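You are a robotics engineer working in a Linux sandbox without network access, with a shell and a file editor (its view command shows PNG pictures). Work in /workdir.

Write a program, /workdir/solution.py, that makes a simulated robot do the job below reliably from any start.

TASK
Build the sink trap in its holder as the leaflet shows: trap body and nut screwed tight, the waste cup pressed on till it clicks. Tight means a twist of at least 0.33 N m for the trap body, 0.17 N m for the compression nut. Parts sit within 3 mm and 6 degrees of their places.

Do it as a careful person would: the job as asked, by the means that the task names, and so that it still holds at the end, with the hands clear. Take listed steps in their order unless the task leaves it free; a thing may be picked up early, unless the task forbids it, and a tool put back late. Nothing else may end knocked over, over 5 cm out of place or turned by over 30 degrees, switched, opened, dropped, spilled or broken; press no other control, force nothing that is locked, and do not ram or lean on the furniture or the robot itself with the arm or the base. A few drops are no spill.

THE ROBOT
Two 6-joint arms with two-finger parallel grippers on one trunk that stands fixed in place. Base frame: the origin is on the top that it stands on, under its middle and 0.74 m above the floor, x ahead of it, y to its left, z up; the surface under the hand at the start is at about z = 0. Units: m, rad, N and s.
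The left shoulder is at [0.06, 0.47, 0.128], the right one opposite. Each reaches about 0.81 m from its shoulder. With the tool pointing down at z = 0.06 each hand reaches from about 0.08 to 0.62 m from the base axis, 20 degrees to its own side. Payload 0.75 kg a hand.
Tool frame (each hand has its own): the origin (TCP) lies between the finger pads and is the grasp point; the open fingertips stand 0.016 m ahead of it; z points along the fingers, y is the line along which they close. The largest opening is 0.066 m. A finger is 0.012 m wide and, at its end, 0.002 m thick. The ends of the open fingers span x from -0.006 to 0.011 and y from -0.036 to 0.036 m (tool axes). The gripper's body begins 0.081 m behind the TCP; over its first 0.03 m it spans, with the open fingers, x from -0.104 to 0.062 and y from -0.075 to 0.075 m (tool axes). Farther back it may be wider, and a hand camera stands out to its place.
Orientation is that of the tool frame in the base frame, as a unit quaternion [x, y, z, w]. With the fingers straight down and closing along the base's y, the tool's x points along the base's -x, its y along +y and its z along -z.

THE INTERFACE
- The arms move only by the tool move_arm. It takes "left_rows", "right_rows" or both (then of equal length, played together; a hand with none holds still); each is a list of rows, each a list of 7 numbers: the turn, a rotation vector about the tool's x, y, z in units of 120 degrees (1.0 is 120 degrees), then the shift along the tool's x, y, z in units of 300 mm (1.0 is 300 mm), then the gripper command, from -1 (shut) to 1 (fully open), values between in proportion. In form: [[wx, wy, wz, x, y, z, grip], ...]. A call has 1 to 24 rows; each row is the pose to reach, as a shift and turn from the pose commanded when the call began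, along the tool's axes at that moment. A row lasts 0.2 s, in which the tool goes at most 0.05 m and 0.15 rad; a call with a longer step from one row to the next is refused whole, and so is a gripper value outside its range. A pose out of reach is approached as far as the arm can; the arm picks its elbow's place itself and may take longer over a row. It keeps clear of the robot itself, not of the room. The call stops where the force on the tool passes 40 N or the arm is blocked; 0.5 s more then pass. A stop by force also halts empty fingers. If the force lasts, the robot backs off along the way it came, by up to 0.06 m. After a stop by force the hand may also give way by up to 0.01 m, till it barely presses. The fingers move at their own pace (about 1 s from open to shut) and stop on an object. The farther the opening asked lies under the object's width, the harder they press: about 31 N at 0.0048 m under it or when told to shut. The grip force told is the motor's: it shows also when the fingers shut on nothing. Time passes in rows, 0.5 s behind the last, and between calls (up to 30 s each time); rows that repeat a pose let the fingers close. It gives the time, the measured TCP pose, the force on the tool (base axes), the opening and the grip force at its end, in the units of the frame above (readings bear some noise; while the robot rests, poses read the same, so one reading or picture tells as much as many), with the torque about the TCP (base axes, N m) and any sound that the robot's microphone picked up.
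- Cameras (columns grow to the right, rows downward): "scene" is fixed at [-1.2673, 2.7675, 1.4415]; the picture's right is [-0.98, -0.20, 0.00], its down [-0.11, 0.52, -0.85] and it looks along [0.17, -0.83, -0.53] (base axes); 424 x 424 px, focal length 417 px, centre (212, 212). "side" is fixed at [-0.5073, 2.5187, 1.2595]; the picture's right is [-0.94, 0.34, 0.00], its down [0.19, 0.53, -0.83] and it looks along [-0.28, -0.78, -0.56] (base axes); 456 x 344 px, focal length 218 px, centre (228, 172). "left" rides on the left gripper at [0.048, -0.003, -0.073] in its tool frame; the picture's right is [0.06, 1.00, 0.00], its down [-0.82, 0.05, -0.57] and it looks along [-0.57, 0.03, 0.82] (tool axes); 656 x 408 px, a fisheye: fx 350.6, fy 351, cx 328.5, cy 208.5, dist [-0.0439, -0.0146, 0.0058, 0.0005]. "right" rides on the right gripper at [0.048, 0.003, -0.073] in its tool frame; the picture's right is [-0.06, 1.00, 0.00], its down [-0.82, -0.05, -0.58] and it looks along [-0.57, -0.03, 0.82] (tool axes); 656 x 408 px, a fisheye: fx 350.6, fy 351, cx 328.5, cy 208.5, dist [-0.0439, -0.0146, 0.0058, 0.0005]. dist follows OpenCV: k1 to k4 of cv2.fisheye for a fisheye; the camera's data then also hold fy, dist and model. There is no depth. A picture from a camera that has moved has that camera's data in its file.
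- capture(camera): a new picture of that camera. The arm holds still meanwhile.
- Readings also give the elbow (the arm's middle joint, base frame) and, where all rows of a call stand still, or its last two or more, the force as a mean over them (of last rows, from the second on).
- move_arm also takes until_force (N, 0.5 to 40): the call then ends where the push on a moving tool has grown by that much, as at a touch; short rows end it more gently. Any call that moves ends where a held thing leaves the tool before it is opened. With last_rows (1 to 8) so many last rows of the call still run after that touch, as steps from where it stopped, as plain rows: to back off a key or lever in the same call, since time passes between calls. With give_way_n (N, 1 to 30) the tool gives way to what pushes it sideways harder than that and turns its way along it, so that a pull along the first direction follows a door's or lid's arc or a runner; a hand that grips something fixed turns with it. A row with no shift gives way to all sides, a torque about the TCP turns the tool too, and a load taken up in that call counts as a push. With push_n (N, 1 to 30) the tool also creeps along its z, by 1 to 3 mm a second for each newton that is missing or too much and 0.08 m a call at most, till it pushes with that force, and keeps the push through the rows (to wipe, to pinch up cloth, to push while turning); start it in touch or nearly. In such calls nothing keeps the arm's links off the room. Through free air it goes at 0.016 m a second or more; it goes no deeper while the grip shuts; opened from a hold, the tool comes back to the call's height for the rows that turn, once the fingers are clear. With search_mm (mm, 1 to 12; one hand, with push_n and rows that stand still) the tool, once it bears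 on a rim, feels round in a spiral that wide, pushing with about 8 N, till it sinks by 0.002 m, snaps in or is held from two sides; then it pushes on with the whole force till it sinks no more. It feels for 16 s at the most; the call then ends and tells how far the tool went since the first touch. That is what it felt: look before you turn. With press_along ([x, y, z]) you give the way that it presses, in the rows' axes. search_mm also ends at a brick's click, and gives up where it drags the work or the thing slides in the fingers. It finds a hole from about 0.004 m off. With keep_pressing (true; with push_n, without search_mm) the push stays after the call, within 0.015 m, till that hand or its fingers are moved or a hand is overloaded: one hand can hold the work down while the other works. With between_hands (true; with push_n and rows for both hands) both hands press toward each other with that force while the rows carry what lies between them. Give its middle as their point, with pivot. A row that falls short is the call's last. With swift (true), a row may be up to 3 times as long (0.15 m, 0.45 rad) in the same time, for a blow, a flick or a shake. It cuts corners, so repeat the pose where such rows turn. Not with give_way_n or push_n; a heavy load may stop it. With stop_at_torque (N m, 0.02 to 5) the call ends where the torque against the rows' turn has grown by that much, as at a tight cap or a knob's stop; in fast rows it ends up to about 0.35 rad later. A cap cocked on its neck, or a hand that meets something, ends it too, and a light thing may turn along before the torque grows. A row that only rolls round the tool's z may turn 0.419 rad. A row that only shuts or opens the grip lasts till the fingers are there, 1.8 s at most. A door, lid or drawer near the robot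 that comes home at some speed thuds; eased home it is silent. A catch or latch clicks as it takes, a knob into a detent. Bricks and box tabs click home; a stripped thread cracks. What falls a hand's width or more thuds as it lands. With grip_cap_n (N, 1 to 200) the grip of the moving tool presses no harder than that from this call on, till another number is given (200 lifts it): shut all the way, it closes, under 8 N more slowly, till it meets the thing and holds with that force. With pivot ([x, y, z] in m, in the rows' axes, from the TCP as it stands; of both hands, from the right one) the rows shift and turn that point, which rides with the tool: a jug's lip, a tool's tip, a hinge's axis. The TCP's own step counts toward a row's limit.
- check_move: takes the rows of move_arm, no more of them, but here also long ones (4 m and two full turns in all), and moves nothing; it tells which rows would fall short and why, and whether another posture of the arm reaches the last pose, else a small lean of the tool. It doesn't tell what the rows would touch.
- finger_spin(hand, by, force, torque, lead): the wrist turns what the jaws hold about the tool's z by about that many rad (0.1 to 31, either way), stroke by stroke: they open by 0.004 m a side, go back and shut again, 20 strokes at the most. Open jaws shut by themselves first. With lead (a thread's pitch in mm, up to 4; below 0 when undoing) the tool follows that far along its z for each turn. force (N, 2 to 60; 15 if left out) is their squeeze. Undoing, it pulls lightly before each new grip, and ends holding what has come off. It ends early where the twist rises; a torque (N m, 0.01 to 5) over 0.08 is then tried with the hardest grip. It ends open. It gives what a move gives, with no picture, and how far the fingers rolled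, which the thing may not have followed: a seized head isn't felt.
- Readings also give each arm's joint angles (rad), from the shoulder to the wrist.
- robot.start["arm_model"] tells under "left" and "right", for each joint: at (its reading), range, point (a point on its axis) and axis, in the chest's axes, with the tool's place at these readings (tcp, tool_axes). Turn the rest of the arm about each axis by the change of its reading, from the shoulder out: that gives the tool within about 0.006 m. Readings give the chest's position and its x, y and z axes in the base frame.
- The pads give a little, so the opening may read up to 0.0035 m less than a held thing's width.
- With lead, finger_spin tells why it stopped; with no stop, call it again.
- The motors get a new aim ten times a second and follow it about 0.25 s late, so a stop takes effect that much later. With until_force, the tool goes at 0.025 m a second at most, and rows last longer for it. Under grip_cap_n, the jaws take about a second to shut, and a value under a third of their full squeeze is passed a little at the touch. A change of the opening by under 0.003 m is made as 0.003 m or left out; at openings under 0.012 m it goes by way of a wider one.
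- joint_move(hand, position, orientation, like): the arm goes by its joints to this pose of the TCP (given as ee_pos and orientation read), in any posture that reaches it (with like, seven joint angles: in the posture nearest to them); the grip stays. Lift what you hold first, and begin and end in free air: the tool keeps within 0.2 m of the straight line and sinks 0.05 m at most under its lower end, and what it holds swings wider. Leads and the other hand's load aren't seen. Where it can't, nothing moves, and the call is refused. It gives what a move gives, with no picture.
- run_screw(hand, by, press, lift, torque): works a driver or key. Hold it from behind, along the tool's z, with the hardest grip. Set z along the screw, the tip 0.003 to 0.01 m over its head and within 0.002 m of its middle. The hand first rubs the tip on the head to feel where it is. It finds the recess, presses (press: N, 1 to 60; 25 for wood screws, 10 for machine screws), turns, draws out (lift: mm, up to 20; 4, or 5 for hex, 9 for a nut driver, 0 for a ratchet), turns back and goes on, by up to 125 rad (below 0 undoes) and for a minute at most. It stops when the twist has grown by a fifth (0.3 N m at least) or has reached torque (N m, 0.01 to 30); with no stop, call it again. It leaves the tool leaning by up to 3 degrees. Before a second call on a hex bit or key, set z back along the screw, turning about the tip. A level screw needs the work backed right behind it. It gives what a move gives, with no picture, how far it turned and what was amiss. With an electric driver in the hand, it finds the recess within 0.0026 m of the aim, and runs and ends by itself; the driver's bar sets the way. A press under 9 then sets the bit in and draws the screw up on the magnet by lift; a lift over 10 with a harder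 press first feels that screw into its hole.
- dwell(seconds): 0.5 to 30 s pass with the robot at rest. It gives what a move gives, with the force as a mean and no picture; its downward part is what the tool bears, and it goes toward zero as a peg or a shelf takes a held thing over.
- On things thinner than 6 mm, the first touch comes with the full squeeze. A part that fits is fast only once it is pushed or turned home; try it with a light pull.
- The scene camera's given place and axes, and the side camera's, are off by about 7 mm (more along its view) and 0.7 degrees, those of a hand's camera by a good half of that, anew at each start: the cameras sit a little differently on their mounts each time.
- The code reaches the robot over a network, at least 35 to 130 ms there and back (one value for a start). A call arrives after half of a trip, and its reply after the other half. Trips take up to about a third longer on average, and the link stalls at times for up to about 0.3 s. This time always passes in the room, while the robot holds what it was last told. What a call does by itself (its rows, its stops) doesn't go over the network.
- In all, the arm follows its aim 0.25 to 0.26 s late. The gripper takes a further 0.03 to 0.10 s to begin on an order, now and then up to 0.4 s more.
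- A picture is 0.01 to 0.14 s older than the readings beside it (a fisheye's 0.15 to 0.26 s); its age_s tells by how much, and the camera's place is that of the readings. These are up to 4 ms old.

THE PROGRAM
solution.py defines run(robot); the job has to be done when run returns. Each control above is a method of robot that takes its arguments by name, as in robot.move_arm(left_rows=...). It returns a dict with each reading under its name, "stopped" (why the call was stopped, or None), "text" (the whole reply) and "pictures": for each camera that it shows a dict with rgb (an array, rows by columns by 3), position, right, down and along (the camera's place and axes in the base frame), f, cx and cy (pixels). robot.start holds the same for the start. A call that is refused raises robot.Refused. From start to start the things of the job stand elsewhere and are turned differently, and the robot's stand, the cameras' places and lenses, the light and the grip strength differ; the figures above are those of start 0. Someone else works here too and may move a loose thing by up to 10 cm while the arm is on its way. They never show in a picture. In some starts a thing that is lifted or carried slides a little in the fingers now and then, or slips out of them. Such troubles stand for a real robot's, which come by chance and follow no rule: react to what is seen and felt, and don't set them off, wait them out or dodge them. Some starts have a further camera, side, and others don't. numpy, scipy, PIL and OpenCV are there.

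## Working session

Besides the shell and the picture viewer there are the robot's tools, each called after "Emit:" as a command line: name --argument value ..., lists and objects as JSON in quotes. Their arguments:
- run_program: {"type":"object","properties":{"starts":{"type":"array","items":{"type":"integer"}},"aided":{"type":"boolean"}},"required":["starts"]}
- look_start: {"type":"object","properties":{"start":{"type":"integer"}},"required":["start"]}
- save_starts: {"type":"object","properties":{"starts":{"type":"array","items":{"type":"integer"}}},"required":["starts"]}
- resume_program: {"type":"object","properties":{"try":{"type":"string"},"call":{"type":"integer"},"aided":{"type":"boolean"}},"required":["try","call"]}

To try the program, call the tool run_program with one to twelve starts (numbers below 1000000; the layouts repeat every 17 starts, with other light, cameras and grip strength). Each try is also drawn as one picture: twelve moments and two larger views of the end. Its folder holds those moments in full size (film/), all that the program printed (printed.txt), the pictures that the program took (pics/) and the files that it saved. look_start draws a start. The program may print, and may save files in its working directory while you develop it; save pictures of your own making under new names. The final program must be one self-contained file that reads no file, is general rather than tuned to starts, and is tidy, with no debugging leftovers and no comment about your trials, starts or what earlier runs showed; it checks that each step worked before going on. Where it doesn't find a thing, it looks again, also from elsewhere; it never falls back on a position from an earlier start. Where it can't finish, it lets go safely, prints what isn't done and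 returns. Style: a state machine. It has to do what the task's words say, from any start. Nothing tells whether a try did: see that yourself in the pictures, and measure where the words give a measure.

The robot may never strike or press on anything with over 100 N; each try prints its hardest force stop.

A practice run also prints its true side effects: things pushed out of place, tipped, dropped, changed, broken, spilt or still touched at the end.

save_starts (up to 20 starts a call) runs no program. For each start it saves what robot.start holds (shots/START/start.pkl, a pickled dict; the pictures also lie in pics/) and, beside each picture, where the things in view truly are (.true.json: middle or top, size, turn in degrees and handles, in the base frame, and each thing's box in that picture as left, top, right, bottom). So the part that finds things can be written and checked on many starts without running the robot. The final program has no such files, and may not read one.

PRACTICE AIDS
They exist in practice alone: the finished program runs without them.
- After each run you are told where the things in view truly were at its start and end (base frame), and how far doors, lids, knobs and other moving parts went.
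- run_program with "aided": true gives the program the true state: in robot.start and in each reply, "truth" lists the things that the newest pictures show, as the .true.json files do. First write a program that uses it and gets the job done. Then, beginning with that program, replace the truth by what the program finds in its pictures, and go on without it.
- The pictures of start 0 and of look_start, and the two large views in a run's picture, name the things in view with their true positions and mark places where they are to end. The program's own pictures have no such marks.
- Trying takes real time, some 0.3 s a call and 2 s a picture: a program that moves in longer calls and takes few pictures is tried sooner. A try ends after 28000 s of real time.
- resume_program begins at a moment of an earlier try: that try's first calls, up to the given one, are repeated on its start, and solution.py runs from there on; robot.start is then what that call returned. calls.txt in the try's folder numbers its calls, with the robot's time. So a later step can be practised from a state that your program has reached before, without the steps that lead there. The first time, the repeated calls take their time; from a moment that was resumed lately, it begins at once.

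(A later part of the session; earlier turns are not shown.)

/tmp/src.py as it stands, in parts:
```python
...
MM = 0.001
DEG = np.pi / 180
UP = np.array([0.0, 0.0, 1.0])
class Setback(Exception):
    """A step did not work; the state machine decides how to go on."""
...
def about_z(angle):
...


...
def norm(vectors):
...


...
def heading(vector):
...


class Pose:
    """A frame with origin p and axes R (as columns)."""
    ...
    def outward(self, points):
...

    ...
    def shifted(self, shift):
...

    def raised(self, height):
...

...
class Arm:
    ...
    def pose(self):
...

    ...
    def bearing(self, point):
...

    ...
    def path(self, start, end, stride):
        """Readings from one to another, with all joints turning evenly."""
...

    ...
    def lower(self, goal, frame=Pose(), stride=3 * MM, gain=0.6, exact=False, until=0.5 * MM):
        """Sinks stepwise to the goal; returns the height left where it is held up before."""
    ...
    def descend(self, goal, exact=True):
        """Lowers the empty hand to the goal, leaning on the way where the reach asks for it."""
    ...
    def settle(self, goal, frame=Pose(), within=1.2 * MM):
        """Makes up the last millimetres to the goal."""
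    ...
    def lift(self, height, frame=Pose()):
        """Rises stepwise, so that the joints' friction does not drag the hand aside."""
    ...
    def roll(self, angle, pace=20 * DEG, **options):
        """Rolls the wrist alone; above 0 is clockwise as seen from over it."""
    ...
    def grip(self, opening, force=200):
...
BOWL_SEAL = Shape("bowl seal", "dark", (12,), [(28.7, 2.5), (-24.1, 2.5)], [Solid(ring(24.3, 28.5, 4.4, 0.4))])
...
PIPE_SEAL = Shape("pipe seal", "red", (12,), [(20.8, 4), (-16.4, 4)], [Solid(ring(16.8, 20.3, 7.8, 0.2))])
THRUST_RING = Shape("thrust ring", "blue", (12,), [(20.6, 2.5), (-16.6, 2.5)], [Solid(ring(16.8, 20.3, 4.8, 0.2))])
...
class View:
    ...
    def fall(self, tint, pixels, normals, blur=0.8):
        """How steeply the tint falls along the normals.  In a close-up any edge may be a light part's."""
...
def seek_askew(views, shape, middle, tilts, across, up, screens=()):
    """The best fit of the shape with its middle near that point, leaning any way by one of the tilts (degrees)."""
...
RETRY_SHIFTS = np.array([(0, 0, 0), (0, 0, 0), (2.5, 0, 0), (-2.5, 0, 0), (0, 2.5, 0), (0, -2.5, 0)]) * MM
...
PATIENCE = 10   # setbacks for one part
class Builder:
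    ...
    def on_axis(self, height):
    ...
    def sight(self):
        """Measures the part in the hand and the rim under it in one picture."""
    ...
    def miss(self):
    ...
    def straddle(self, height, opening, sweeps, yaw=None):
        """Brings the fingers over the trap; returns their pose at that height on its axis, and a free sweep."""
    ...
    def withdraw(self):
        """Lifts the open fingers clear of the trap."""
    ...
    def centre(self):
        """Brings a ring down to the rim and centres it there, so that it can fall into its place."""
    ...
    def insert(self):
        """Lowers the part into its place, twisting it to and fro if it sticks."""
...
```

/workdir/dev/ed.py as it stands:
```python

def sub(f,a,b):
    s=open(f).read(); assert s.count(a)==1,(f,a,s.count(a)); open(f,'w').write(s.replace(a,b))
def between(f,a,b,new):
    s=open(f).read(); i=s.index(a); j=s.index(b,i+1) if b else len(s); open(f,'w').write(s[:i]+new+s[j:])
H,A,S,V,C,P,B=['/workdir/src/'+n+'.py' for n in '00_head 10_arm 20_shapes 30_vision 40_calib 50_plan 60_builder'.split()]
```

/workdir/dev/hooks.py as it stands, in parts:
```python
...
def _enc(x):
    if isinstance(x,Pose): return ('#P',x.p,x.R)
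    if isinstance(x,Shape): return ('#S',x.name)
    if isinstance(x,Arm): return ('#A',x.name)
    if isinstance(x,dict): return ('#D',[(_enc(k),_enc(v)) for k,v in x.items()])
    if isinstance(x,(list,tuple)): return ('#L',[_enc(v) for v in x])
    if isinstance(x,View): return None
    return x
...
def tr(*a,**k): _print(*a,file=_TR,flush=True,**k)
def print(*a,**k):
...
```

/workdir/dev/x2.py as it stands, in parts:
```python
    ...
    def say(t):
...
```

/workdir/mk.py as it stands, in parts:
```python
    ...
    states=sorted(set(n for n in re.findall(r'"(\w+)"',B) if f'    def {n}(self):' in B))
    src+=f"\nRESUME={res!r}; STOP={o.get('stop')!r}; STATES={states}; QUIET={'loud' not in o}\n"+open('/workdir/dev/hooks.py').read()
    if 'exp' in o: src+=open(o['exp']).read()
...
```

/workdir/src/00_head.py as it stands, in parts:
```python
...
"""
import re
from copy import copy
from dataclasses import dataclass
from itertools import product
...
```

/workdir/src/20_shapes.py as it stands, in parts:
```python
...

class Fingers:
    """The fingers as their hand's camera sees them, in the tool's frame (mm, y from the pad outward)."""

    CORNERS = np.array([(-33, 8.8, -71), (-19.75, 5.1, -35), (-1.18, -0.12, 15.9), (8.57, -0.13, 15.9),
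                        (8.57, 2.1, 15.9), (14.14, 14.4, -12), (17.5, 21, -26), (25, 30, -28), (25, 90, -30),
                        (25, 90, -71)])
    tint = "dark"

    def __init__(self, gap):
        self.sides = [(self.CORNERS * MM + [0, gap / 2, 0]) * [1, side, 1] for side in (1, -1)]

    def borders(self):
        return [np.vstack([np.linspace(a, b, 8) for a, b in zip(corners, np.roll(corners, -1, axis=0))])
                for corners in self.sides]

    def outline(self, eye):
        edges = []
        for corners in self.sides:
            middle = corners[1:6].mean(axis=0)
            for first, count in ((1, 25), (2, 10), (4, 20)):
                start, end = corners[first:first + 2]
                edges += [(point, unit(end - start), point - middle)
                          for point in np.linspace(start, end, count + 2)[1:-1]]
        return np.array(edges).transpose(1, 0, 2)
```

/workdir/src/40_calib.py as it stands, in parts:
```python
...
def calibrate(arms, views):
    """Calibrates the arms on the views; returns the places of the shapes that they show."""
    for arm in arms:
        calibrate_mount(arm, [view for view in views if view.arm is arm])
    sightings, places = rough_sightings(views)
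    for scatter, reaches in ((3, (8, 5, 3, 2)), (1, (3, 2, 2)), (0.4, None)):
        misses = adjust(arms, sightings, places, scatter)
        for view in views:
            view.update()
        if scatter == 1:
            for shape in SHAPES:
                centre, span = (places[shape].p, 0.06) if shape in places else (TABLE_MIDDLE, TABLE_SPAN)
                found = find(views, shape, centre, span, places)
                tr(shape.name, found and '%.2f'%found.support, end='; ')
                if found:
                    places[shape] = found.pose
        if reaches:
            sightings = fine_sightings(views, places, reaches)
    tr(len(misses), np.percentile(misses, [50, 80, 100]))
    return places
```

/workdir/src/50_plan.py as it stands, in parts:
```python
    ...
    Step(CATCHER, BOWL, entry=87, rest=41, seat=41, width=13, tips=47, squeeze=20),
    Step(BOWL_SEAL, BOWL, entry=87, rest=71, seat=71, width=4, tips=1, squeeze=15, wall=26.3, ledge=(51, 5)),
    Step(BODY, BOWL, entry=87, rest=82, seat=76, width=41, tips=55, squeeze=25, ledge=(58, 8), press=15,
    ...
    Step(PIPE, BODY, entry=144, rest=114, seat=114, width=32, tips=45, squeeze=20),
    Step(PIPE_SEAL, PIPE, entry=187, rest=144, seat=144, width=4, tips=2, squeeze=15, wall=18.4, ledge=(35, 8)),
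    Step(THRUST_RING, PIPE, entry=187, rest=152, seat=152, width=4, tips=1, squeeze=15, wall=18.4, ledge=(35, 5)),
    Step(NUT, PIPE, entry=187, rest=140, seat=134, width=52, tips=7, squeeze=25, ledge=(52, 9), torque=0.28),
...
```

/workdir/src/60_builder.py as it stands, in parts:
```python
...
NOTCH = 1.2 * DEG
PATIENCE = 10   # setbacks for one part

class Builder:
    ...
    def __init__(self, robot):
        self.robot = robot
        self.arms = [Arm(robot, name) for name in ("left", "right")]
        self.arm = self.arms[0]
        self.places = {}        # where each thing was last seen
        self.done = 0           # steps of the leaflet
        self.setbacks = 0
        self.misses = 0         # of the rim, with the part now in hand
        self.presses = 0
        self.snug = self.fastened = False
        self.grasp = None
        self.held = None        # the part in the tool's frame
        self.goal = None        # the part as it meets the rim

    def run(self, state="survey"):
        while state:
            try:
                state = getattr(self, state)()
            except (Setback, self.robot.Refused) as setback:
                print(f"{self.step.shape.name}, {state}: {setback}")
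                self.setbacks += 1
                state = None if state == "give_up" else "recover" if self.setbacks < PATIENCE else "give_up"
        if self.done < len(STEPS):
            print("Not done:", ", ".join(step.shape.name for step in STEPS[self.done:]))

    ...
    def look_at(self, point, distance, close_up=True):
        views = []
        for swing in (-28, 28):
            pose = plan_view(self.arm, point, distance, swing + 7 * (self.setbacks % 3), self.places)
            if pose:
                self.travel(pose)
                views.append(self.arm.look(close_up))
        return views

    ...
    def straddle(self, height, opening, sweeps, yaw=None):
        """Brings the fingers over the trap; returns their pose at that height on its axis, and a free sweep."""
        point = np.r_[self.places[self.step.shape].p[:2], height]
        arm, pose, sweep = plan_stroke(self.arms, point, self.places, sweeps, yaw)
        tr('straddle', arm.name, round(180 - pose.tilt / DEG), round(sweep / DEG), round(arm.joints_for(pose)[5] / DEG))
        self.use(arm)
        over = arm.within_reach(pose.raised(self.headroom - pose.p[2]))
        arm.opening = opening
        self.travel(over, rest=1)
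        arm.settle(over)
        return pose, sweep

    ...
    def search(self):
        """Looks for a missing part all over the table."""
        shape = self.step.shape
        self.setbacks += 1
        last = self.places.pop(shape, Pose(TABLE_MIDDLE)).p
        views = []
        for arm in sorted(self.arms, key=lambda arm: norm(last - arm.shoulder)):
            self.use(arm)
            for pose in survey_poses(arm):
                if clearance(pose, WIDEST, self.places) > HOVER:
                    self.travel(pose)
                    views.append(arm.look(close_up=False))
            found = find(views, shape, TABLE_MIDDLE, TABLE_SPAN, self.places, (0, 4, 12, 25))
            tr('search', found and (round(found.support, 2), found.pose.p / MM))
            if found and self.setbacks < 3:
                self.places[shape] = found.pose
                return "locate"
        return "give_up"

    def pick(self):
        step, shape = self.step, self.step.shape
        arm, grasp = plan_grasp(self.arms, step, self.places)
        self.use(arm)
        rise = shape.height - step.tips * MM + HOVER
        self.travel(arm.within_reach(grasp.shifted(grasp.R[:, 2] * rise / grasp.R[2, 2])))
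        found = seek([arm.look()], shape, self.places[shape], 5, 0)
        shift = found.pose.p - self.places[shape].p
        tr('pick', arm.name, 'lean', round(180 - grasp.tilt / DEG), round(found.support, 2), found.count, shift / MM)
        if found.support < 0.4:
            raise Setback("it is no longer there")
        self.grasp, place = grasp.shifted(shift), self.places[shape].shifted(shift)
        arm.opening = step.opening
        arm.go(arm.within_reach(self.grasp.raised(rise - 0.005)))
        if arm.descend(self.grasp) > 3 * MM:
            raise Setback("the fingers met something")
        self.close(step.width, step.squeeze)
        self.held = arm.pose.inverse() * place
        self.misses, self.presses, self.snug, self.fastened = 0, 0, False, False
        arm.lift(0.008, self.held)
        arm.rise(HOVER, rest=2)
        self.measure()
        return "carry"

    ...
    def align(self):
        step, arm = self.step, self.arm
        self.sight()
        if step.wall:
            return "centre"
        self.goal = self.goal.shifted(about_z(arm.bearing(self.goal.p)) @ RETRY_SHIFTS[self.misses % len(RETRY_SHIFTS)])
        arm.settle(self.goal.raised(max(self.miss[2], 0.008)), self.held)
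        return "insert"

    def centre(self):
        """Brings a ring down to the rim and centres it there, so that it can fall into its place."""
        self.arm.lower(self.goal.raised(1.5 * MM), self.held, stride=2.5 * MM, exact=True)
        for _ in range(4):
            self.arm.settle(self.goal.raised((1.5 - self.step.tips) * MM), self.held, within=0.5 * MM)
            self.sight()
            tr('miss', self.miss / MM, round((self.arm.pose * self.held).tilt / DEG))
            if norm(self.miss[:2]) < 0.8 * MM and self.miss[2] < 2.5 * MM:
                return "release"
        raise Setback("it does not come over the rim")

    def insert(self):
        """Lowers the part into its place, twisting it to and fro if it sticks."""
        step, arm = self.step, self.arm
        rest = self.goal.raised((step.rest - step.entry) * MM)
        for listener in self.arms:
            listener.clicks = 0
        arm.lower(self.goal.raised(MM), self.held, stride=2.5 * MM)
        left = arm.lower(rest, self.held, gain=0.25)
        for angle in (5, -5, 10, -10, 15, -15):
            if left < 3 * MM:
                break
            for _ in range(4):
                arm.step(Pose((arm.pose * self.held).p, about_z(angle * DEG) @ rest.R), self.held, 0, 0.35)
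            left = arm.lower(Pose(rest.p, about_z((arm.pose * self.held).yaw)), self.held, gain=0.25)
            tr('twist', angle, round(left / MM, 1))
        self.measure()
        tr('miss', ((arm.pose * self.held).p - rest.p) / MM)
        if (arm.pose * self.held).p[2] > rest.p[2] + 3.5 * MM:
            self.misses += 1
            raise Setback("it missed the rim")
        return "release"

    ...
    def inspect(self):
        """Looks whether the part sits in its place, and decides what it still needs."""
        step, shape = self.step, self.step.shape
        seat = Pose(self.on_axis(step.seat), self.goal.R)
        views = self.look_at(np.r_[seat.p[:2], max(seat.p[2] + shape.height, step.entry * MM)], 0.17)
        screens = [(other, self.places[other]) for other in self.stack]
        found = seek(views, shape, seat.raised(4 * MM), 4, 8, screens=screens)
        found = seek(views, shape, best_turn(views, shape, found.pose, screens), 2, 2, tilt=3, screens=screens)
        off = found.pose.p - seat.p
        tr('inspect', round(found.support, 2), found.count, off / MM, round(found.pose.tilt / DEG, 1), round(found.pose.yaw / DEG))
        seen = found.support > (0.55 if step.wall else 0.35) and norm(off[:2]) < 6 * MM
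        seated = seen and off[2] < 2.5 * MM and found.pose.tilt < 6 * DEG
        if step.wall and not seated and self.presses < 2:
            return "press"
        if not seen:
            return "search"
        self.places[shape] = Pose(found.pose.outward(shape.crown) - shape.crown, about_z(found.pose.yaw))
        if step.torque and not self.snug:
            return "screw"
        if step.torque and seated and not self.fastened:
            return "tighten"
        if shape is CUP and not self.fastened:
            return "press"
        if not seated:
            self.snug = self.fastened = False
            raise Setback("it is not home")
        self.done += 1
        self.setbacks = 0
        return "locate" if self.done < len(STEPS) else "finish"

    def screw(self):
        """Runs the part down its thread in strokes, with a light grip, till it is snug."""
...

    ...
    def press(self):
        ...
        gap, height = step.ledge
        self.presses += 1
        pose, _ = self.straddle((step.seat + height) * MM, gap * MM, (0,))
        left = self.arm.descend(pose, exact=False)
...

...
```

View /tmp/a.png

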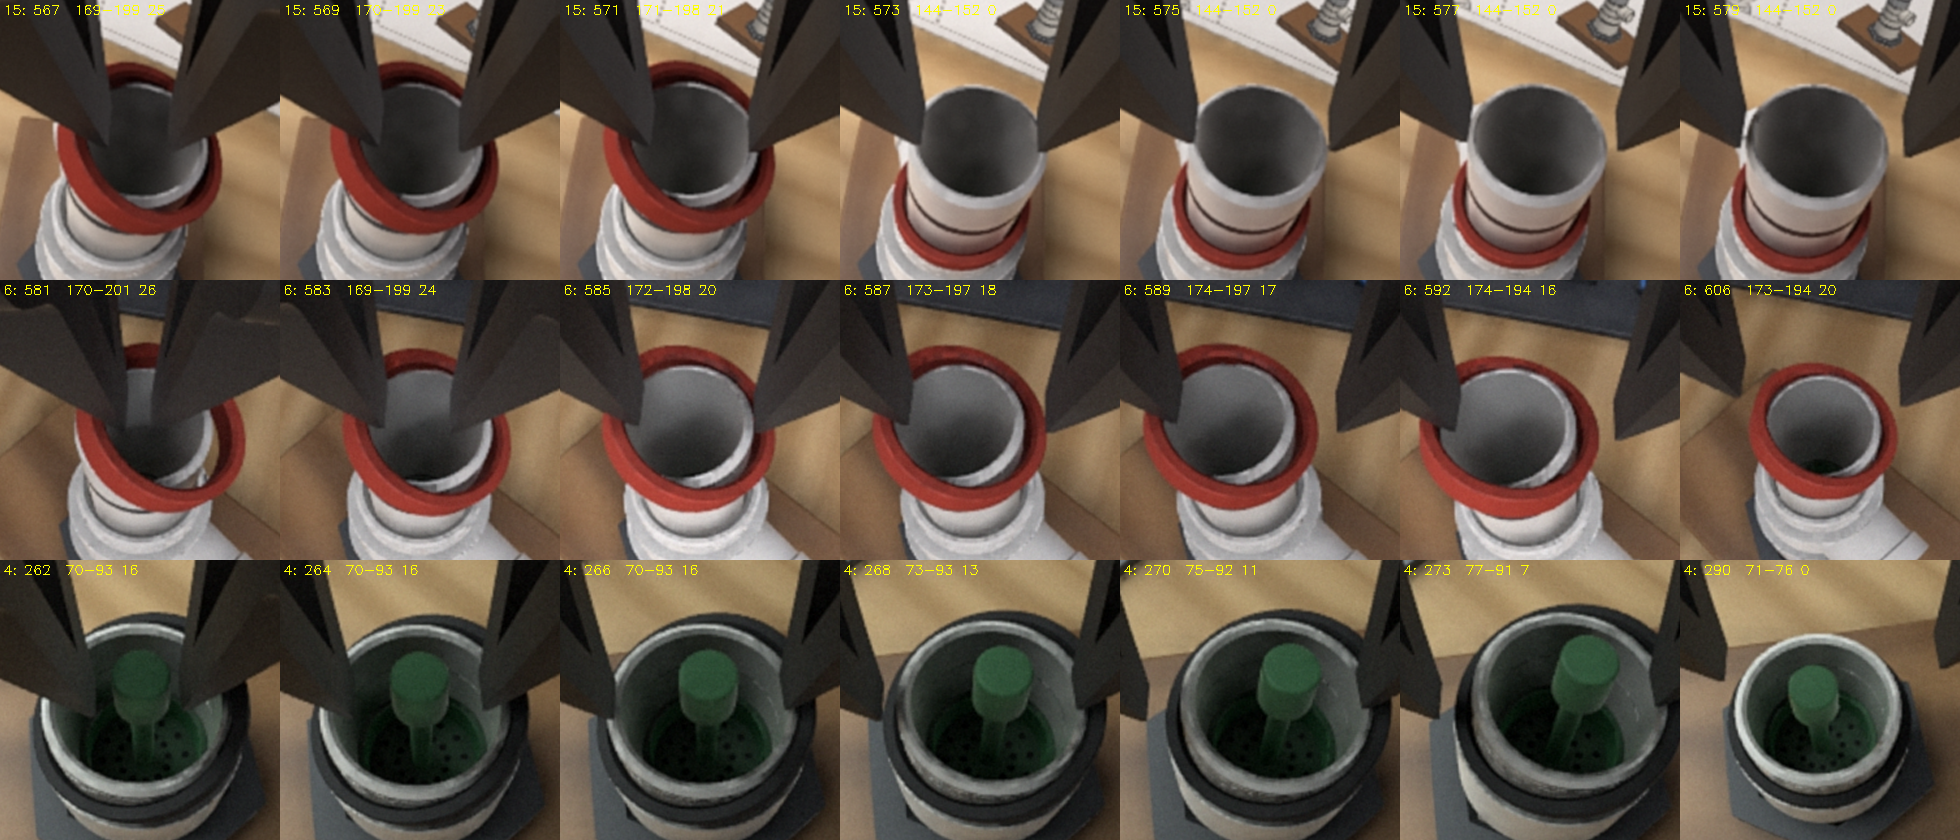

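```bash
cd /workdir && python3 - <<'E'
import sys; sys.path.insert(0,'dev')
from ed import *
f='dev/x2.py'
between(f,"    for o in (g-20","    B.withdraw","""    a.grip((g-8)*MM); say('open'); rb.dwell(seconds=8); say('dwell')
    for i in range(3):
        a.roll(15*DEG); a.roll(-30*DEG); a.roll(15*DEG); a.grip(a.opening); say('rolled')
    a.grip((g-20)*MM); say('shut')
""")
E
./mk.py from=029_start6:562_5inspect exp=dev/x2.py
```

```text
resume /workdir/runs/029_start6/ck/562_5inspect.pkl
```

Emit:
resume_program --try "029_start6" --call 562 --aided true

```text
start 6: the program ran to its end; ended at 738 s after 51 calls; force stops 0; side effects: none; picture: runs/034_start6/film.png
truly, at the start (base frame, m): trap holder middle [0.259, 0.074, 0.02], turned -24.0 degrees; trap bowl middle [0.37, 0.404, 0.035], turned -89.0 degrees; sediment catcher middle [0.371, 0.284, 0.034], turned -89.0 degrees; bowl seal middle [0.286, 0.283, 0.015], turned -89.0 degrees; inlet pipe middle [0.391, -0.147, 0.041], turned -84.0 degrees; pipe seal middle [0.306, -0.156, 0.016], turned -84.0 degrees; thrust ring middle [0.226, -0.164, 0.015], turned -84.0 degrees; strainer basket middle [0.324, -0.265, 0.02], turned -84.0 degrees; trap body middle [0.22, 0.411, 0.038], turned 18.0 degrees; compression nut middle [0.101, -0.311, 0.014], turned 93.0 degrees; waste cup middle [0.402, -0.257, 0.024], turned -84.0 degrees; black parts tray middle [0.318, -0.22, 0.008], turned -84.0 degrees; grey parts tray middle [0.296, 0.343, 0.008], turned -89.0 degrees; sink trap leaflet middle [0.597, 0.119, 0.133], turned -95.0 degrees
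truly, at the end (base frame, m): trap holder middle [0.259, 0.074, 0.02], turned -24.0 degrees; trap bowl middle [0.259, 0.074, 0.056], turned -146.0 degrees; inlet pipe middle [0.259, 0.074, 0.15], turned -52.0 degrees; pipe seal middle [0.259, 0.073, 0.183], turned -31.0 degrees; thrust ring middle [0.226, -0.164, 0.015], turned -84.0 degrees; strainer basket middle [0.324, -0.265, 0.02], turned -84.0 degrees; trap body middle [0.251, 0.079, 0.11], turned 150.0 degrees; compression nut middle [0.101, -0.311, 0.014], turned 93.0 degrees; waste cup middle [0.402, -0.257, 0.024], turned -84.0 degrees; black parts tray middle [0.318, -0.22, 0.008], turned -84.0 degrees; yellow t-shirt middle [0.398, -0.525, 0.036], its own corners (two of the hem, then the upper outer ends) [[0.363, -0.469, 0.006], [0.377, -0.509, 0.006], [0.348, -0.604, 0.009], [0.491, -0.488, 0.005]], the middle of its top edge [0.444, -0.605, 0.013], 25% lying open; washing basket middle [0.41, -0.518, 0.038], turned -180.0 degrees; grey parts tray middle [0.296, 0.343, 0.008], turned -90.0 degrees; sink trap leaflet middle [0.597, 0.119, 0.133], turned -95.0 degrees
in [0.158, 0.206] 50 [-11.2  -5.   -0.1]
mid [0.171, 0.201] 25 [ 0.8 -4.8  0.7]
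open [0.172, 0.196] 17 [ 0.8 -4.7  0.6]
dwell [0.172, 0.195] 17 [ 0.8 -4.7  0.6]
rolled [0.171, 0.196] 18 [ 0.1 -3.8  0.6]
rolled [0.172, 0.196] 17 [-0.1 -3.4  0.2]
rolled [0.172, 0.196] 17 [-0.1 -3.4  0.2]
shut [0.172, 0.196] 17 [-1.2 -4.1  0.4]
end [0.171, 0.195] 18 [-1.7 -3.6 25.6]
END  613
```

```bash
cd /workdir && python3 - <<'E'
import sys; sys.path.insert(0,'dev')
from ed import *
f='dev/x2.py'
between(f,"    a.grip((g-8)","    B.withdraw","""    a.grip((g-6)*MM); say('open'); a.grip((g-20)*MM); a.lift(.012); a.grip((g-6)*MM); say('over')
    a.lower(pose.raised(-MM),stride=2*MM); say('pressed')
""")
E
./mk.py from=029_start6:562_5inspect exp=dev/x2.py
```

```text
resume /workdir/runs/029_start6/ck/562_5inspect.pkl
```

Emit:
resume_program --try "029_start6" --call 562 --aided true

```text
start 6: the program ran to its end; ended at 728 s after 47 calls; force stops 0; side effects: none; picture: runs/035_start6/film.png
truly, at the start (base frame, m): trap holder middle [0.259, 0.074, 0.02], turned -24.0 degrees; trap bowl middle [0.37, 0.404, 0.035], turned -89.0 degrees; sediment catcher middle [0.371, 0.284, 0.034], turned -89.0 degrees; bowl seal middle [0.286, 0.283, 0.015], turned -89.0 degrees; inlet pipe middle [0.391, -0.147, 0.041], turned -84.0 degrees; pipe seal middle [0.306, -0.156, 0.016], turned -84.0 degrees; thrust ring middle [0.226, -0.164, 0.015], turned -84.0 degrees; strainer basket middle [0.324, -0.265, 0.02], turned -84.0 degrees; trap body middle [0.22, 0.411, 0.038], turned 18.0 degrees; compression nut middle [0.101, -0.311, 0.014], turned 93.0 degrees; waste cup middle [0.402, -0.257, 0.024], turned -84.0 degrees; black parts tray middle [0.318, -0.22, 0.008], turned -84.0 degrees; grey parts tray middle [0.296, 0.343, 0.008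], turned -89.0 degrees; sink trap leaflet middle [0.597, 0.119, 0.133], turned -95.0 degrees
truly, at the end (base frame, m): trap holder middle [0.259, 0.074, 0.02], turned -24.0 degrees; trap bowl middle [0.259, 0.074, 0.056], turned -147.0 degrees; inlet pipe middle [0.259, 0.074, 0.15], turned -59.0 degrees; pipe seal middle [0.259, 0.074, 0.148], turned -36.0 degrees; thrust ring middle [0.226, -0.164, 0.015], turned -84.0 degrees; strainer basket middle [0.324, -0.265, 0.02], turned -84.0 degrees; trap body middle [0.251, 0.079, 0.11], turned 149.0 degrees; compression nut middle [0.101, -0.311, 0.014], turned 93.0 degrees; waste cup middle [0.402, -0.257, 0.024], turned -84.0 degrees; black parts tray middle [0.318, -0.22, 0.008], turned -84.0 degrees; yellow t-shirt middle [0.398, -0.525, 0.036], its own corners (two of the hem, then the upper outer ends) [[0.363, -0.469, 0.006], [0.377, -0.509, 0.006], [0.348, -0.604, 0.009], [0.491, -0.488, 0.005]], the middle of its top edge [0.444, -0.605, 0.013], 25% lying open; washing basket middle [0.41, -0.518, 0.038], turned -180.0 degrees; grey parts tray middle [0.296, 0.343, 0.008], turned -90.0 degrees; sink trap leaflet middle [0.597, 0.119, 0.133], turned -95.0 degrees
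in [0.158, 0.206] 50 [-10.6  -5.4  -0.4]
mid [0.171, 0.202] 25 [ 0.6 -3.4  2.4]
open [0.144, 0.152] 0 [ 0.8 -3.8  2.2]
over [0.144, 0.152] 0 [ 0.4 -4.7 14.5]
pressed [0.144, 0.152] 0 [ 1.4 -3.1  1. ]
end [0.144, 0.152] 0 [ 0.8 -2.  23.4]
END  609
```

```bash
cd /workdir/dev && python3 - <<'E'
from ed import *
sub(H,"import re\n","import re\nfrom collections import Counter\n")
sub(S,"\n\n\nclass Fingers","\nRINGS = [BOWL_SEAL, PIPE_SEAL, THRUST_RING]\n\n\nclass Fingers")
sub(P,"width=4, tips=1, squeeze=15, wall=26.3","width=4, tips=1.7, squeeze=15, wall=26.3")
sub(P,"width=4, tips=2, squeeze=15, wall=18.4","width=4, tips=4, squeeze=15, wall=18.4")
sub(P,"width=4, tips=1, squeeze=15, wall=18.4, ledge=(35, 5)","width=41, tips=-2, squeeze=15, ledge=(35, 5)")
sub(B,"PATIENCE = 10   # setbacks for one part","PATIENCE = 8    # visits to one state with one part")
between(B,"        self.setbacks = 0\n","        self.snug =","        self.visits = Counter()     # to each state in this step\n")
between(B,"        while state:","        if self.done < len","""        while state:
            self.visits[state] += 1
            try:
                state = getattr(self, state)() if self.visits[state] <= PATIENCE else "give_up"
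            except (Setback, self.robot.Refused) as setback:
                print(f"{self.step.shape.name}, {state}: {setback}")
                state = None if state == "give_up" else "recover"
""")
sub(B,"7 * (self.setbacks % 3)",'7 * (self.visits["recover"] % 3)')
sub(B,"        self.setbacks += 1\n        last","        last")
sub(B,"if found and self.setbacks < 3:","if found:")
sub(B,"self.misses, self.presses, self.snug, self.fastened = 0, 0, False, False","self.snug = self.fastened = False")
sub(B,"        self.goal = self.goal.shifted(about_z(arm.bearing(self.goal.p)) @ RETRY_SHIFTS[self.misses % len(RETRY_SHIFTS)])\n",
"""        shift = RETRY_SHIFTS[self.visits["insert"] % len(RETRY_SHIFTS)]
        self.goal = self.goal.shifted(about_z(arm.bearing(self.goal.p)) @ shift)
""")
sub(B,"            self.misses += 1\n","")
sub(B,"        self.presses += 1\n","")
sub(B,"        self.setbacks = 0\n        return","        self.visits.clear()\n        return")
between(B,"    def centre(self)","    def insert(self)",'''    def centre(self):
        """Centres a pinched ring and sinks it over the rim as far as the fingertip lets it; the rest it will fall."""
        step, arm = self.step, self.arm
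        arm.lower(self.goal.raised(2 * MM), self.held, stride=2.5 * MM, exact=True)
        for leeway in np.arange(1, 2.3, 0.3) * MM:
            arm.settle(self.goal.raised(MM), self.held, within=0.5 * MM)
            self.sight()
            arm.lower(self.goal.raised(-(step.tips + 1.5) * MM), self.held, stride=1.5 * MM, exact=True)
            self.sight()
            tr('miss', self.miss / MM, round((self.arm.pose * self.held).tilt / DEG), arm.push)
            if norm(self.miss[:2]) < leeway and self.miss[2] < leeway - 0.7 * step.tips * MM:
                return "release"
            arm.lift(MM - self.miss[2], self.held)
        raise Setback("it does not go over the rim")

''')
sub(B,"(0.55 if step.wall else 0.35)","(0.55 if shape in RINGS else 0.35)")
sub(B,"""        if step.wall and not seated and self.presses < 2:
            return "press"
""","""        if shape in RINGS and not seated:
            hung = seek_askew(views, shape, self.on_axis(step.entry - 6), (15, 30, 45, 60), 10, 6, screens)
            tr('hung', round(hung.support, 2), round(hung.pose.tilt / DEG))
            if hung.support > 0.45 and hung.pose.tilt > 8 * DEG:
                self.places[shape] = hung.pose
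                return "unhook"
            if seen or not self.visits["press"]:
                return "press"
""")
sub(B,"        point = np.r_[self.places[self.step.shape].p[:2], height]\n","        point = np.r_[self.places[self.step.onto if self.step.shape in RINGS else self.step.shape].p[:2], height]\n")
sub(B,"    def screw(self):",'''    def unhook(self):
        """Spreads the fingers inside a ring that hangs on the rim, then presses on its high side."""
        step, ring = self.step, self.places[self.step.shape]
        narrow, wide = (step.ledge[0] - 30) * MM, (step.ledge[0] - 6) * MM
        pose, _ = self.straddle((step.entry + 1.5) * MM, narrow, (0,), heading(ring.R[:, 2]) + 90 * DEG)
        arm, pose = self.arm, pose * Pose([-3.7 * MM, 0, 0])
        arm.descend(pose.shifted((ring.outward(step.shape.height * UP) - self.on_axis(0)) * [1, 1, 0]))
        arm.settle(pose)
        arm.grip(wide)
        arm.grip(wide - 0.012)
        arm.lift(0.012)
        arm.grip(wide)
        arm.lower(pose.raised(-MM), stride=2 * MM)
        self.withdraw()
        return "inspect"

    def screw(self):''')
sub('hooks.py',"    if isinstance(x,dict): return","    if isinstance(x,Counter): return x\n    if isinstance(x,dict): return")
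E
cd .. && ./mk.py
```

```text
(no output)
```

Emit:
run_program --starts '[100,101,102,103,104,105,106,107]' --aided true

```text
start 100: the program ran to its end; ended at 843 s after 695 calls; force stops 0; side effects: none; picture: runs/036_start100/film.png
truly, at the start (base frame, m): trap holder middle [0.384, 0.018, 0.02], turned 17.0 degrees; trap bowl middle [0.418, 0.346, 0.035], turned -87.0 degrees; sediment catcher middle [0.424, 0.226, 0.034], turned -87.0 degrees; bowl seal middle [0.339, 0.222, 0.015], turned -87.0 degrees; inlet pipe middle [0.435, -0.2, 0.041], turned -90.0 degrees; pipe seal middle [0.35, -0.2, 0.016], turned -90.0 degrees; thrust ring middle [0.27, -0.2, 0.015], turned -90.0 degrees; strainer basket middle [0.357, -0.31, 0.02], turned -90.0 degrees; trap body middle [0.329, 0.348, 0.038], turned -125.0 degrees; compression nut middle [0.181, -0.355, 0.014], turned 67.0 degrees; waste cup middle [0.435, -0.31, 0.024], turned -90.0 degrees; grey parts tray middle [0.346, 0.282, 0.008], turned -87.0 degrees; black parts tray middle [0.355, -0.265, 0.008], turned -90.0 degrees; sink trap leaflet middle [0.65, -0.034, 0.133], turned -95.0 degrees
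truly, at the end (base frame, m): trap holder middle [0.384, 0.018, 0.02], turned 17.0 degrees; trap bowl middle [0.384, 0.018, 0.056], turned -164.0 degrees; bowl seal middle [0.384, 0.018, 0.073], turned -135.0 degrees; pipe seal middle [0.384, 0.018, 0.148], turned -52.0 degrees; thrust ring middle [0.384, 0.019, 0.154], turned -85.0 degrees; strainer basket middle [0.357, -0.31, 0.02], turned -90.0 degrees; trap body middle [0.393, 0.021, 0.11], turned 16.0 degrees; compression nut middle [0.181, -0.355, 0.014], turned 67.0 degrees; waste cup middle [0.435, -0.31, 0.024], turned -90.0 degrees; grey parts tray middle [0.346, 0.282, 0.008], turned -87.0 degrees; black parts tray middle [0.355, -0.265, 0.008], turned -90.0 degrees; yellow t-shirt middle [0.448, -0.575, 0.036], its own corners (two of the hem, then the upper outer ends) [[0.413, -0.519, 0.006], [0.427, -0.559, 0.006], [0.398, -0.654, 0.009], [0.541, -0.538, 0.005]], the middle of its top edge [0.494, -0.655, 0.013], 25% lying open; washing basket middle [0.46, -0.568, 0.038], turned -180.0 degrees
END 7give_up 695

start 101: the program ran to its end; ended at 1232 s after 1127 calls; force stops 0; side effects: none; picture: runs/036_start101/film.png
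truly, at the start (base frame, m): trap holder middle [0.277, -0.029, 0.02], turned 152.0 degrees; trap bowl middle [0.424, 0.288, 0.035], turned -91.0 degrees; sediment catcher middle [0.421, 0.168, 0.034], turned -91.0 degrees; bowl seal middle [0.336, 0.17, 0.015], turned -91.0 degrees; inlet pipe middle [0.384, -0.253, 0.041], turned -97.0 degrees; pipe seal middle [0.299, -0.242, 0.016], turned -97.0 degrees; thrust ring middle [0.22, -0.232, 0.015], turned -97.0 degrees; strainer basket middle [0.293, -0.352, 0.02], turned -97.0 degrees; trap body middle [0.289, 0.38, 0.034], turned -81.0 degrees; compression nut middle [0.216, -0.343, 0.018], turned -97.0 degrees; waste cup middle [0.37, -0.362, 0.024], turned -97.0 degrees; black parts tray middle [0.296, -0.307, 0.008], turned -97.0 degrees; grey parts tray middle [0.347, 0.23, 0.008], turned -91.0 degrees; sink trap leaflet middle [0.604, -0.017, 0.133], turned -87.0 degrees; yellow t-shirt middle [0.398, -0.626, 0.036], its own corners (two of the hem, then the upper outer ends) [[0.362, -0.57, 0.006], [0.377, -0.609, 0.006], [0.348, -0.704, 0.009], [0.491, -0.588, 0.005]], the middle of its top edge [0.443, -0.705, 0.013], 25% lying open; washing basket middle [0.41, -0.618, 0.038], turned 180.0 degrees
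truly, at the end (base frame, m): trap holder middle [0.277, -0.029, 0.02], turned 152.0 degrees; trap bowl middle [0.277, -0.029, 0.056], turned -91.0 degrees; bowl seal middle [0.276, -0.029, 0.073], turned -152.0 degrees; inlet pipe middle [0.278, -0.029, 0.15], turned -131.0 degrees; thrust ring middle [0.277, -0.029, 0.154], turned -111.0 degrees; strainer basket middle [0.278, -0.03, 0.208], turned -15.0 degrees; trap body middle [0.285, -0.022, 0.11], turned 42.0 degrees; compression nut middle [0.277, -0.029, 0.147], turned 178.0 degrees; waste cup middle [0.278, -0.029, 0.191], turned -126.0 degrees; black parts tray middle [0.3, -0.307, 0.008], turned -96.0 degrees; grey parts tray middle [0.347, 0.23, 0.008], turned -91.0 degrees; yellow t-shirt middle [0.398, -0.626, 0.036], its own corners (two of the hem, then the upper outer ends) [[0.362, -0.57, 0.006], [0.377, -0.609, 0.006], [0.348, -0.704, 0.009], [0.491, -0.588, 0.005]], the middle of its top edge [0.443, -0.705, 0.013], 25% lying open; washing basket middle [0.41, -0.618, 0.038], turned 180.0 degrees
END 10finish 1127

start 102: the program ran to its end; ended at 1168 s after 1006 calls; force stops 0; side effects: none; picture: runs/036_start102/film.png
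truly, at the start (base frame, m): trap holder middle [0.346, 0.06, 0.02], turned 132.0 degrees; trap bowl middle [0.364, 0.399, 0.035], turned -82.0 degrees; sediment catcher middle [0.382, 0.281, 0.034], turned -82.0 degrees; bowl seal middle [0.298, 0.268, 0.015], turned -82.0 degrees; inlet pipe middle [0.385, -0.15, 0.041], turned -90.0 degrees; pipe seal middle [0.3, -0.15, 0.016], turned -90.0 degrees; thrust ring middle [0.22, -0.15, 0.015], turned -90.0 degrees; strainer basket middle [0.307, -0.26, 0.02], turned -90.0 degrees; trap body middle [0.249, 0.405, 0.038], turned 146.0 degrees; compression nut middle [0.23, -0.26, 0.018], turned -90.0 degrees; waste cup middle [0.385, -0.26, 0.024], turned -90.0 degrees; black parts tray middle [0.305, -0.215, 0.008], turned -90.0 degrees; grey parts tray middle [0.299, 0.329, 0.008], turned -82.0 degrees; sink trap leaflet middle [0.598, 0.106, 0.133], turned -94.0 degrees; yellow t-shirt middle [0.398, -0.526, 0.036], its own corners (two of the hem, then the upper outer ends) [[0.362, -0.47, 0.006], [0.377, -0.509, 0.006], [0.348, -0.604, 0.009], [0.491, -0.488, 0.005]], the middle of its top edge [0.443, -0.605, 0.013], 25% lying open
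truly, at the end (base frame, m): trap holder middle [0.346, 0.06, 0.02], turned 131.0 degrees; trap bowl middle [0.346, 0.06, 0.056], turned -111.0 degrees; bowl seal middle [0.346, 0.061, 0.073], turned -133.0 degrees; inlet pipe middle [0.345, 0.06, 0.15], turned -81.0 degrees; strainer basket middle [0.345, 0.06, 0.208], turned -22.0 degrees; trap body middle [0.347, 0.051, 0.11], turned -81.0 degrees; compression nut middle [0.346, 0.06, 0.147], turned 154.0 degrees; waste cup middle [0.345, 0.06, 0.191], turned -32.0 degrees; grey parts tray middle [0.299, 0.329, 0.008], turned -82.0 degrees; yellow t-shirt middle [0.398, -0.526, 0.036], its own corners (two of the hem, then the upper outer ends) [[0.362, -0.47, 0.006], [0.377, -0.509, 0.006], [0.348, -0.604, 0.009], [0.491, -0.488, 0.005]], the middle of its top edge [0.443, -0.605, 0.013], 25% lying open; black parts tray middle [0.305, -0.215, 0.008], turned -90.0 degrees; washing basket middle [0.41, -0.518, 0.038], turned 180.0 degrees; sink trap leaflet middle [0.598, 0.106, 0.133], turned -94.0 degrees
END 10finish 1006

start 103: the program ran to its end; ended at 634 s after 438 calls; force stops 0; side effects: none; picture: runs/036_start103/film.png
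truly, at the start (base frame, m): trap holder middle [0.288, -0.024, 0.02], turned -105.0 degrees; trap bowl middle [0.337, 0.299, 0.035], turned -89.0 degrees; sediment catcher middle [0.34, 0.179, 0.034], turned -89.0 degrees; bowl seal middle [0.255, 0.176, 0.015], turned -89.0 degrees; inlet pipe middle [0.328, -0.262, 0.041], turned -88.0 degrees; pipe seal middle [0.243, -0.265, 0.016], turned -88.0 degrees; strainer basket middle [0.254, -0.374, 0.02], turned -88.0 degrees; trap body middle [0.205, 0.382, 0.034], turned -59.0 degrees; compression nut middle [0.163, -0.365, 0.018], turned -77.0 degrees; waste cup middle [0.331, -0.372, 0.024], turned -88.0 degrees; sink trap leaflet middle [0.541, 0.075, 0.133], turned -97.0 degrees; black parts tray middle [0.25, -0.329, 0.008], turned -88.0 degrees; grey parts tray middle [0.263, 0.237, 0.008], turned -89.0 degrees; washing basket middle [0.36, -0.618, 0.038], turned 180.0 degrees; yellow t-shirt middle [0.348, -0.626, 0.036], its own corners (two of the hem, then the upper outer ends) [[0.312, -0.57, 0.006], [0.327, -0.609, 0.006], [0.298, -0.704, 0.009], [0.441, -0.588, 0.005]], the middle of its top edge [0.393, -0.705, 0.013], 25% lying open
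truly, at the end (base frame, m): trap holder middle [0.288, -0.024, 0.02], turned -105.0 degrees; trap bowl middle [0.244, 0.225, 0.035], turned 88.0 degrees; sediment catcher middle [0.245, 0.225, 0.05], turned 56.0 degrees; bowl seal middle [0.331, 0.136, 0.01], turned 89.0 degrees; inlet pipe middle [0.328, -0.262, 0.041], turned -88.0 degrees; pipe seal middle [0.243, -0.265, 0.016], turned -88.0 degrees; thrust ring middle [0.163, -0.267, 0.015], turned -88.0 degrees; strainer basket middle [0.254, -0.374, 0.02], turned -88.0 degrees; trap body middle [0.205, 0.382, 0.034], turned -59.0 degrees; compression nut middle [0.163, -0.365, 0.018], turned -77.0 degrees; waste cup middle [0.331, -0.372, 0.024], turned -88.0 degrees; black parts tray middle [0.25, -0.329, 0.008], turned -88.0 degrees; grey parts tray middle [0.263, 0.237, 0.008], turned -89.0 degrees; yellow t-shirt middle [0.348, -0.626, 0.036], its own corners (two of the hem, then the upper outer ends) [[0.312, -0.57, 0.006], [0.327, -0.609, 0.006], [0.298, -0.704, 0.009], [0.441, -0.588, 0.005]], the middle of its top edge [0.393, -0.705, 0.013], 25% lying open; washing basket middle [0.36, -0.618, 0.038], turned 180.0 degrees; sink trap leaflet middle [0.541, 0.075, 0.133], turned -97.0 degrees
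END 2give_up 438

start 104: the program ran to its end; ended at 1566 s after 1509 calls; force stops 0; side effects: none; picture: runs/036_start104/film.png
truly, at the start (base frame, m): trap holder middle [0.412, 0.072, 0.02], turned 140.0 degrees; trap bowl middle [0.43, 0.395, 0.035], turned -90.0 degrees; sediment catcher middle [0.43, 0.275, 0.034], turned -90.0 degrees; bowl seal middle [0.345, 0.275, 0.015], turned -90.0 degrees; inlet pipe middle [0.453, -0.15, 0.041], turned -96.0 degrees; pipe seal middle [0.368, -0.141, 0.016], turned -96.0 degrees; thrust ring middle [0.289, -0.132, 0.015], turned -96.0 degrees; strainer basket middle [0.364, -0.251, 0.02], turned -96.0 degrees; trap body middle [0.326, 0.405, 0.038], turned -131.0 degrees; compression nut middle [0.26, -0.261, 0.018], turned 118.0 degrees; waste cup middle [0.441, -0.259, 0.024], turned -96.0 degrees; grey parts tray middle [0.355, 0.335, 0.008], turned -90.0 degrees; black parts tray middle [0.366, -0.206, 0.008], turned -96.0 degrees; sink trap leaflet middle [0.649, 0.003, 0.133], turned -91.0 degrees
truly, at the end (base frame, m): trap holder middle [0.412, 0.072, 0.02], turned 139.0 degrees; trap bowl middle [0.412, 0.072, 0.056], turned -164.0 degrees; bowl seal middle [0.412, 0.072, 0.074], turned -121.0 degrees; inlet pipe middle [0.412, 0.072, 0.15], turned -85.0 degrees; strainer basket middle [0.412, 0.072, 0.208], turned -41.0 degrees; trap body middle [0.422, 0.074, 0.11], turned 13.0 degrees; compression nut middle [0.412, 0.072, 0.147], turned 0.0 degrees; waste cup middle [0.412, 0.072, 0.191], turned -29.0 degrees; grey parts tray middle [0.355, 0.335, 0.008], turned -90.0 degrees; black parts tray middle [0.366, -0.206, 0.008], turned -96.0 degrees; yellow t-shirt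 middle [0.448, -0.525, 0.036], its own corners (two of the hem, then the upper outer ends) [[0.413, -0.469, 0.006], [0.427, -0.509, 0.006], [0.398, -0.604, 0.009], [0.541, -0.488, 0.005]], the middle of its top edge [0.494, -0.605, 0.013], 25% lying open; washing basket middle [0.46, -0.518, 0.038], turned -180.0 degrees
truly, parts that move: mailer front wall turns from 90 (shut) to 0 (open) degrees: 0 at the start, 0 to 0 on the way, 0 at the end
END 10finish 1509

start 105: the program ran to its end; ended at 654 s after 586 calls; force stops 0; side effects: none; picture: runs/036_start105/film.png
truly, at the start (base frame, m): trap holder middle [0.193, 0.081, 0.02], turned -179.0 degrees; trap bowl middle [0.353, 0.37, 0.035], turned -95.0 degrees; sediment catcher middle [0.342, 0.251, 0.034], turned -95.0 degrees; bowl seal middle [0.258, 0.258, 0.015], turned -95.0 degrees; inlet pipe middle [0.321, -0.151, 0.041], turned -87.0 degrees; pipe seal middle [0.236, -0.156, 0.016], turned -87.0 degrees; thrust ring middle [0.156, -0.161, 0.015], turned -87.0 degrees; strainer basket middle [0.25, -0.265, 0.02], turned -87.0 degrees; trap body middle [0.222, 0.355, 0.038], turned 69.0 degrees; compression nut middle [0.173, -0.27, 0.018], turned -87.0 degrees; waste cup middle [0.328, -0.261, 0.024], turned -87.0 degrees; sink trap leaflet middle [0.531, 0.103, 0.133], turned -90.0 degrees; grey parts tray middle [0.273, 0.317, 0.008], turned -95.0 degrees; black parts tray middle [0.245, -0.221, 0.008], turned -87.0 degrees
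truly, at the end (base frame, m): trap holder middle [0.193, 0.081, 0.02], turned -179.0 degrees; trap bowl middle [0.193, 0.081, 0.056], turned -59.0 degrees; sediment catcher middle [0.192, 0.081, 0.071], turned -84.0 degrees; bowl seal middle [0.194, 0.081, 0.074], turned 168.0 degrees; inlet pipe middle [0.321, -0.151, 0.041], turned -87.0 degrees; pipe seal middle [0.236, -0.156, 0.016], turned -87.0 degrees; thrust ring middle [0.156, -0.161, 0.015], turned -87.0 degrees; strainer basket middle [0.25, -0.265, 0.02], turned -87.0 degrees; trap body middle [0.308, 0.355, 0.038], turned 58.0 degrees; compression nut middle [0.173, -0.27, 0.018], turned -87.0 degrees; waste cup middle [0.328, -0.261, 0.024], turned -87.0 degrees; grey parts tray middle [0.273, 0.317, 0.008], turned -95.0 degrees; yellow t-shirt middle [0.348, -0.525, 0.036], its own corners (two of the hem, then the upper outer ends) [[0.313, -0.47, 0.006], [0.327, -0.509, 0.006], [0.298, -0.604, 0.009], [0.441, -0.488, 0.005]], the middle of its top edge [0.394, -0.605, 0.013], 25% lying open; washing basket middle [0.36, -0.518, 0.038], turned -180.0 degrees; black parts tray middle [0.245, -0.221, 0.008], turned -87.0 degrees; sink trap leaflet middle [0.531, 0.103, 0.133], turned -90.0 degrees
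END 2give_up 586

start 106: the program ran to its end; ended at 890 s after 732 calls; force stops 0; side effects: none; picture: runs/036_start106/film.png
truly, at the start (base frame, m): trap holder middle [0.263, 0.003, 0.02], turned -36.0 degrees; trap bowl middle [0.397, 0.334, 0.035], turned -85.0 degrees; sediment catcher middle [0.407, 0.215, 0.034], turned -85.0 degrees; bowl seal middle [0.322, 0.207, 0.015], turned -85.0 degrees; inlet pipe middle [0.395, -0.205, 0.041], turned -87.0 degrees; pipe seal middle [0.311, -0.209, 0.016], turned -87.0 degrees; thrust ring middle [0.231, -0.213, 0.015], turned -87.0 degrees; strainer basket middle [0.323, -0.318, 0.02], turned -87.0 degrees; trap body middle [0.29, 0.444, 0.034], turned -29.0 degrees; compression nut middle [0.123, -0.327, 0.014], turned -67.0 degrees; waste cup middle [0.401, -0.314, 0.024], turned -87.0 degrees; grey parts tray middle [0.327, 0.268, 0.008], turned -85.0 degrees; black parts tray middle [0.319, -0.273, 0.008], turned -87.0 degrees; sink trap leaflet middle [0.582, -0.002, 0.133], turned -90.0 degrees
truly, at the end (base frame, m): trap holder middle [0.263, 0.003, 0.02], turned -36.0 degrees; trap bowl middle [0.263, 0.003, 0.056], turned -99.0 degrees; bowl seal middle [0.262, 0.003, 0.073], turned -135.0 degrees; inlet pipe middle [0.263, 0.003, 0.15], turned -90.0 degrees; pipe seal middle [0.262, 0.003, 0.148], turned -48.0 degrees; strainer basket middle [0.323, -0.318, 0.02], turned -87.0 degrees; trap body middle [0.264, 0.013, 0.11], turned 83.0 degrees; compression nut middle [0.123, -0.326, 0.014], turned -61.0 degrees; waste cup middle [0.401, -0.314, 0.024], turned -87.0 degrees; black parts tray middle [0.319, -0.274, 0.008], turned -87.0 degrees; grey parts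 tray middle [0.327, 0.268, 0.008], turned -85.0 degrees; yellow t-shirt middle [0.398, -0.575, 0.036], its own corners (two of the hem, then the upper outer ends) [[0.363, -0.519, 0.006], [0.377, -0.559, 0.006], [0.348, -0.654, 0.009], [0.491, -0.538, 0.005]], the middle of its top edge [0.444, -0.655, 0.013], 25% lying open; washing basket middle [0.41, -0.568, 0.038], turned -180.0 degrees
END 7give_up 732

start 107: the program ran to its end; ended at 1232 s after 1074 calls; force stops 0; side effects: none; picture: runs/036_start107/film.png
truly, at the start (base frame, m): trap holder middle [0.339, 0.054, 0.02], turned 135.0 degrees; trap bowl middle [0.376, 0.389, 0.035], turned -87.0 degrees; sediment catcher middle [0.383, 0.269, 0.034], turned -87.0 degrees; bowl seal middle [0.298, 0.264, 0.015], turned -87.0 degrees; inlet pipe middle [0.388, -0.15, 0.041], turned -87.0 degrees; pipe seal middle [0.303, -0.155, 0.016], turned -87.0 degrees; thrust ring middle [0.223, -0.159, 0.015], turned -87.0 degrees; strainer basket middle [0.317, -0.264, 0.02], turned -87.0 degrees; trap body middle [0.268, 0.367, 0.038], turned -149.0 degrees; compression nut middle [0.158, -0.255, 0.014], turned -154.0 degrees; waste cup middle [0.395, -0.259, 0.024], turned -87.0 degrees; black parts tray middle [0.312, -0.219, 0.008], turned -87.0 degrees; grey parts tray middle [0.304, 0.325, 0.008], turned -87.0 degrees; sink trap leaflet middle [0.584, 0.141, 0.133], turned -86.0 degrees
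truly, at the end (base frame, m): trap holder middle [0.339, 0.054, 0.02], turned 135.0 degrees; trap bowl middle [0.339, 0.054, 0.056], turned -168.0 degrees; bowl seal middle [0.338, 0.054, 0.073], turned -134.0 degrees; inlet pipe middle [0.339, 0.054, 0.15], turned -71.0 degrees; strainer basket middle [0.339, 0.054, 0.208], turned -19.0 degrees; trap body middle [0.349, 0.052, 0.11], turned -10.0 degrees; compression nut middle [0.339, 0.054, 0.147], turned 89.0 degrees; waste cup middle [0.339, 0.054, 0.191], turned -25.0 degrees; grey parts tray middle [0.304, 0.325, 0.008], turned -87.0 degrees; black parts tray middle [0.312, -0.219, 0.008], turned -87.0 degrees; yellow t-shirt middle [0.398, -0.526, 0.036], its own corners (two of the hem, then the upper outer ends) [[0.362, -0.47, 0.006], [0.377, -0.509, 0.006], [0.348, -0.604, 0.009], [0.491, -0.488, 0.005]], the middle of its top edge [0.443, -0.605, 0.013], 25% lying open; washing basket middle [0.41, -0.518, 0.038], turned 180.0 degrees; sink trap leaflet middle [0.584, 0.141, 0.133], turned -86.0 degrees
END 10finish 1074
```

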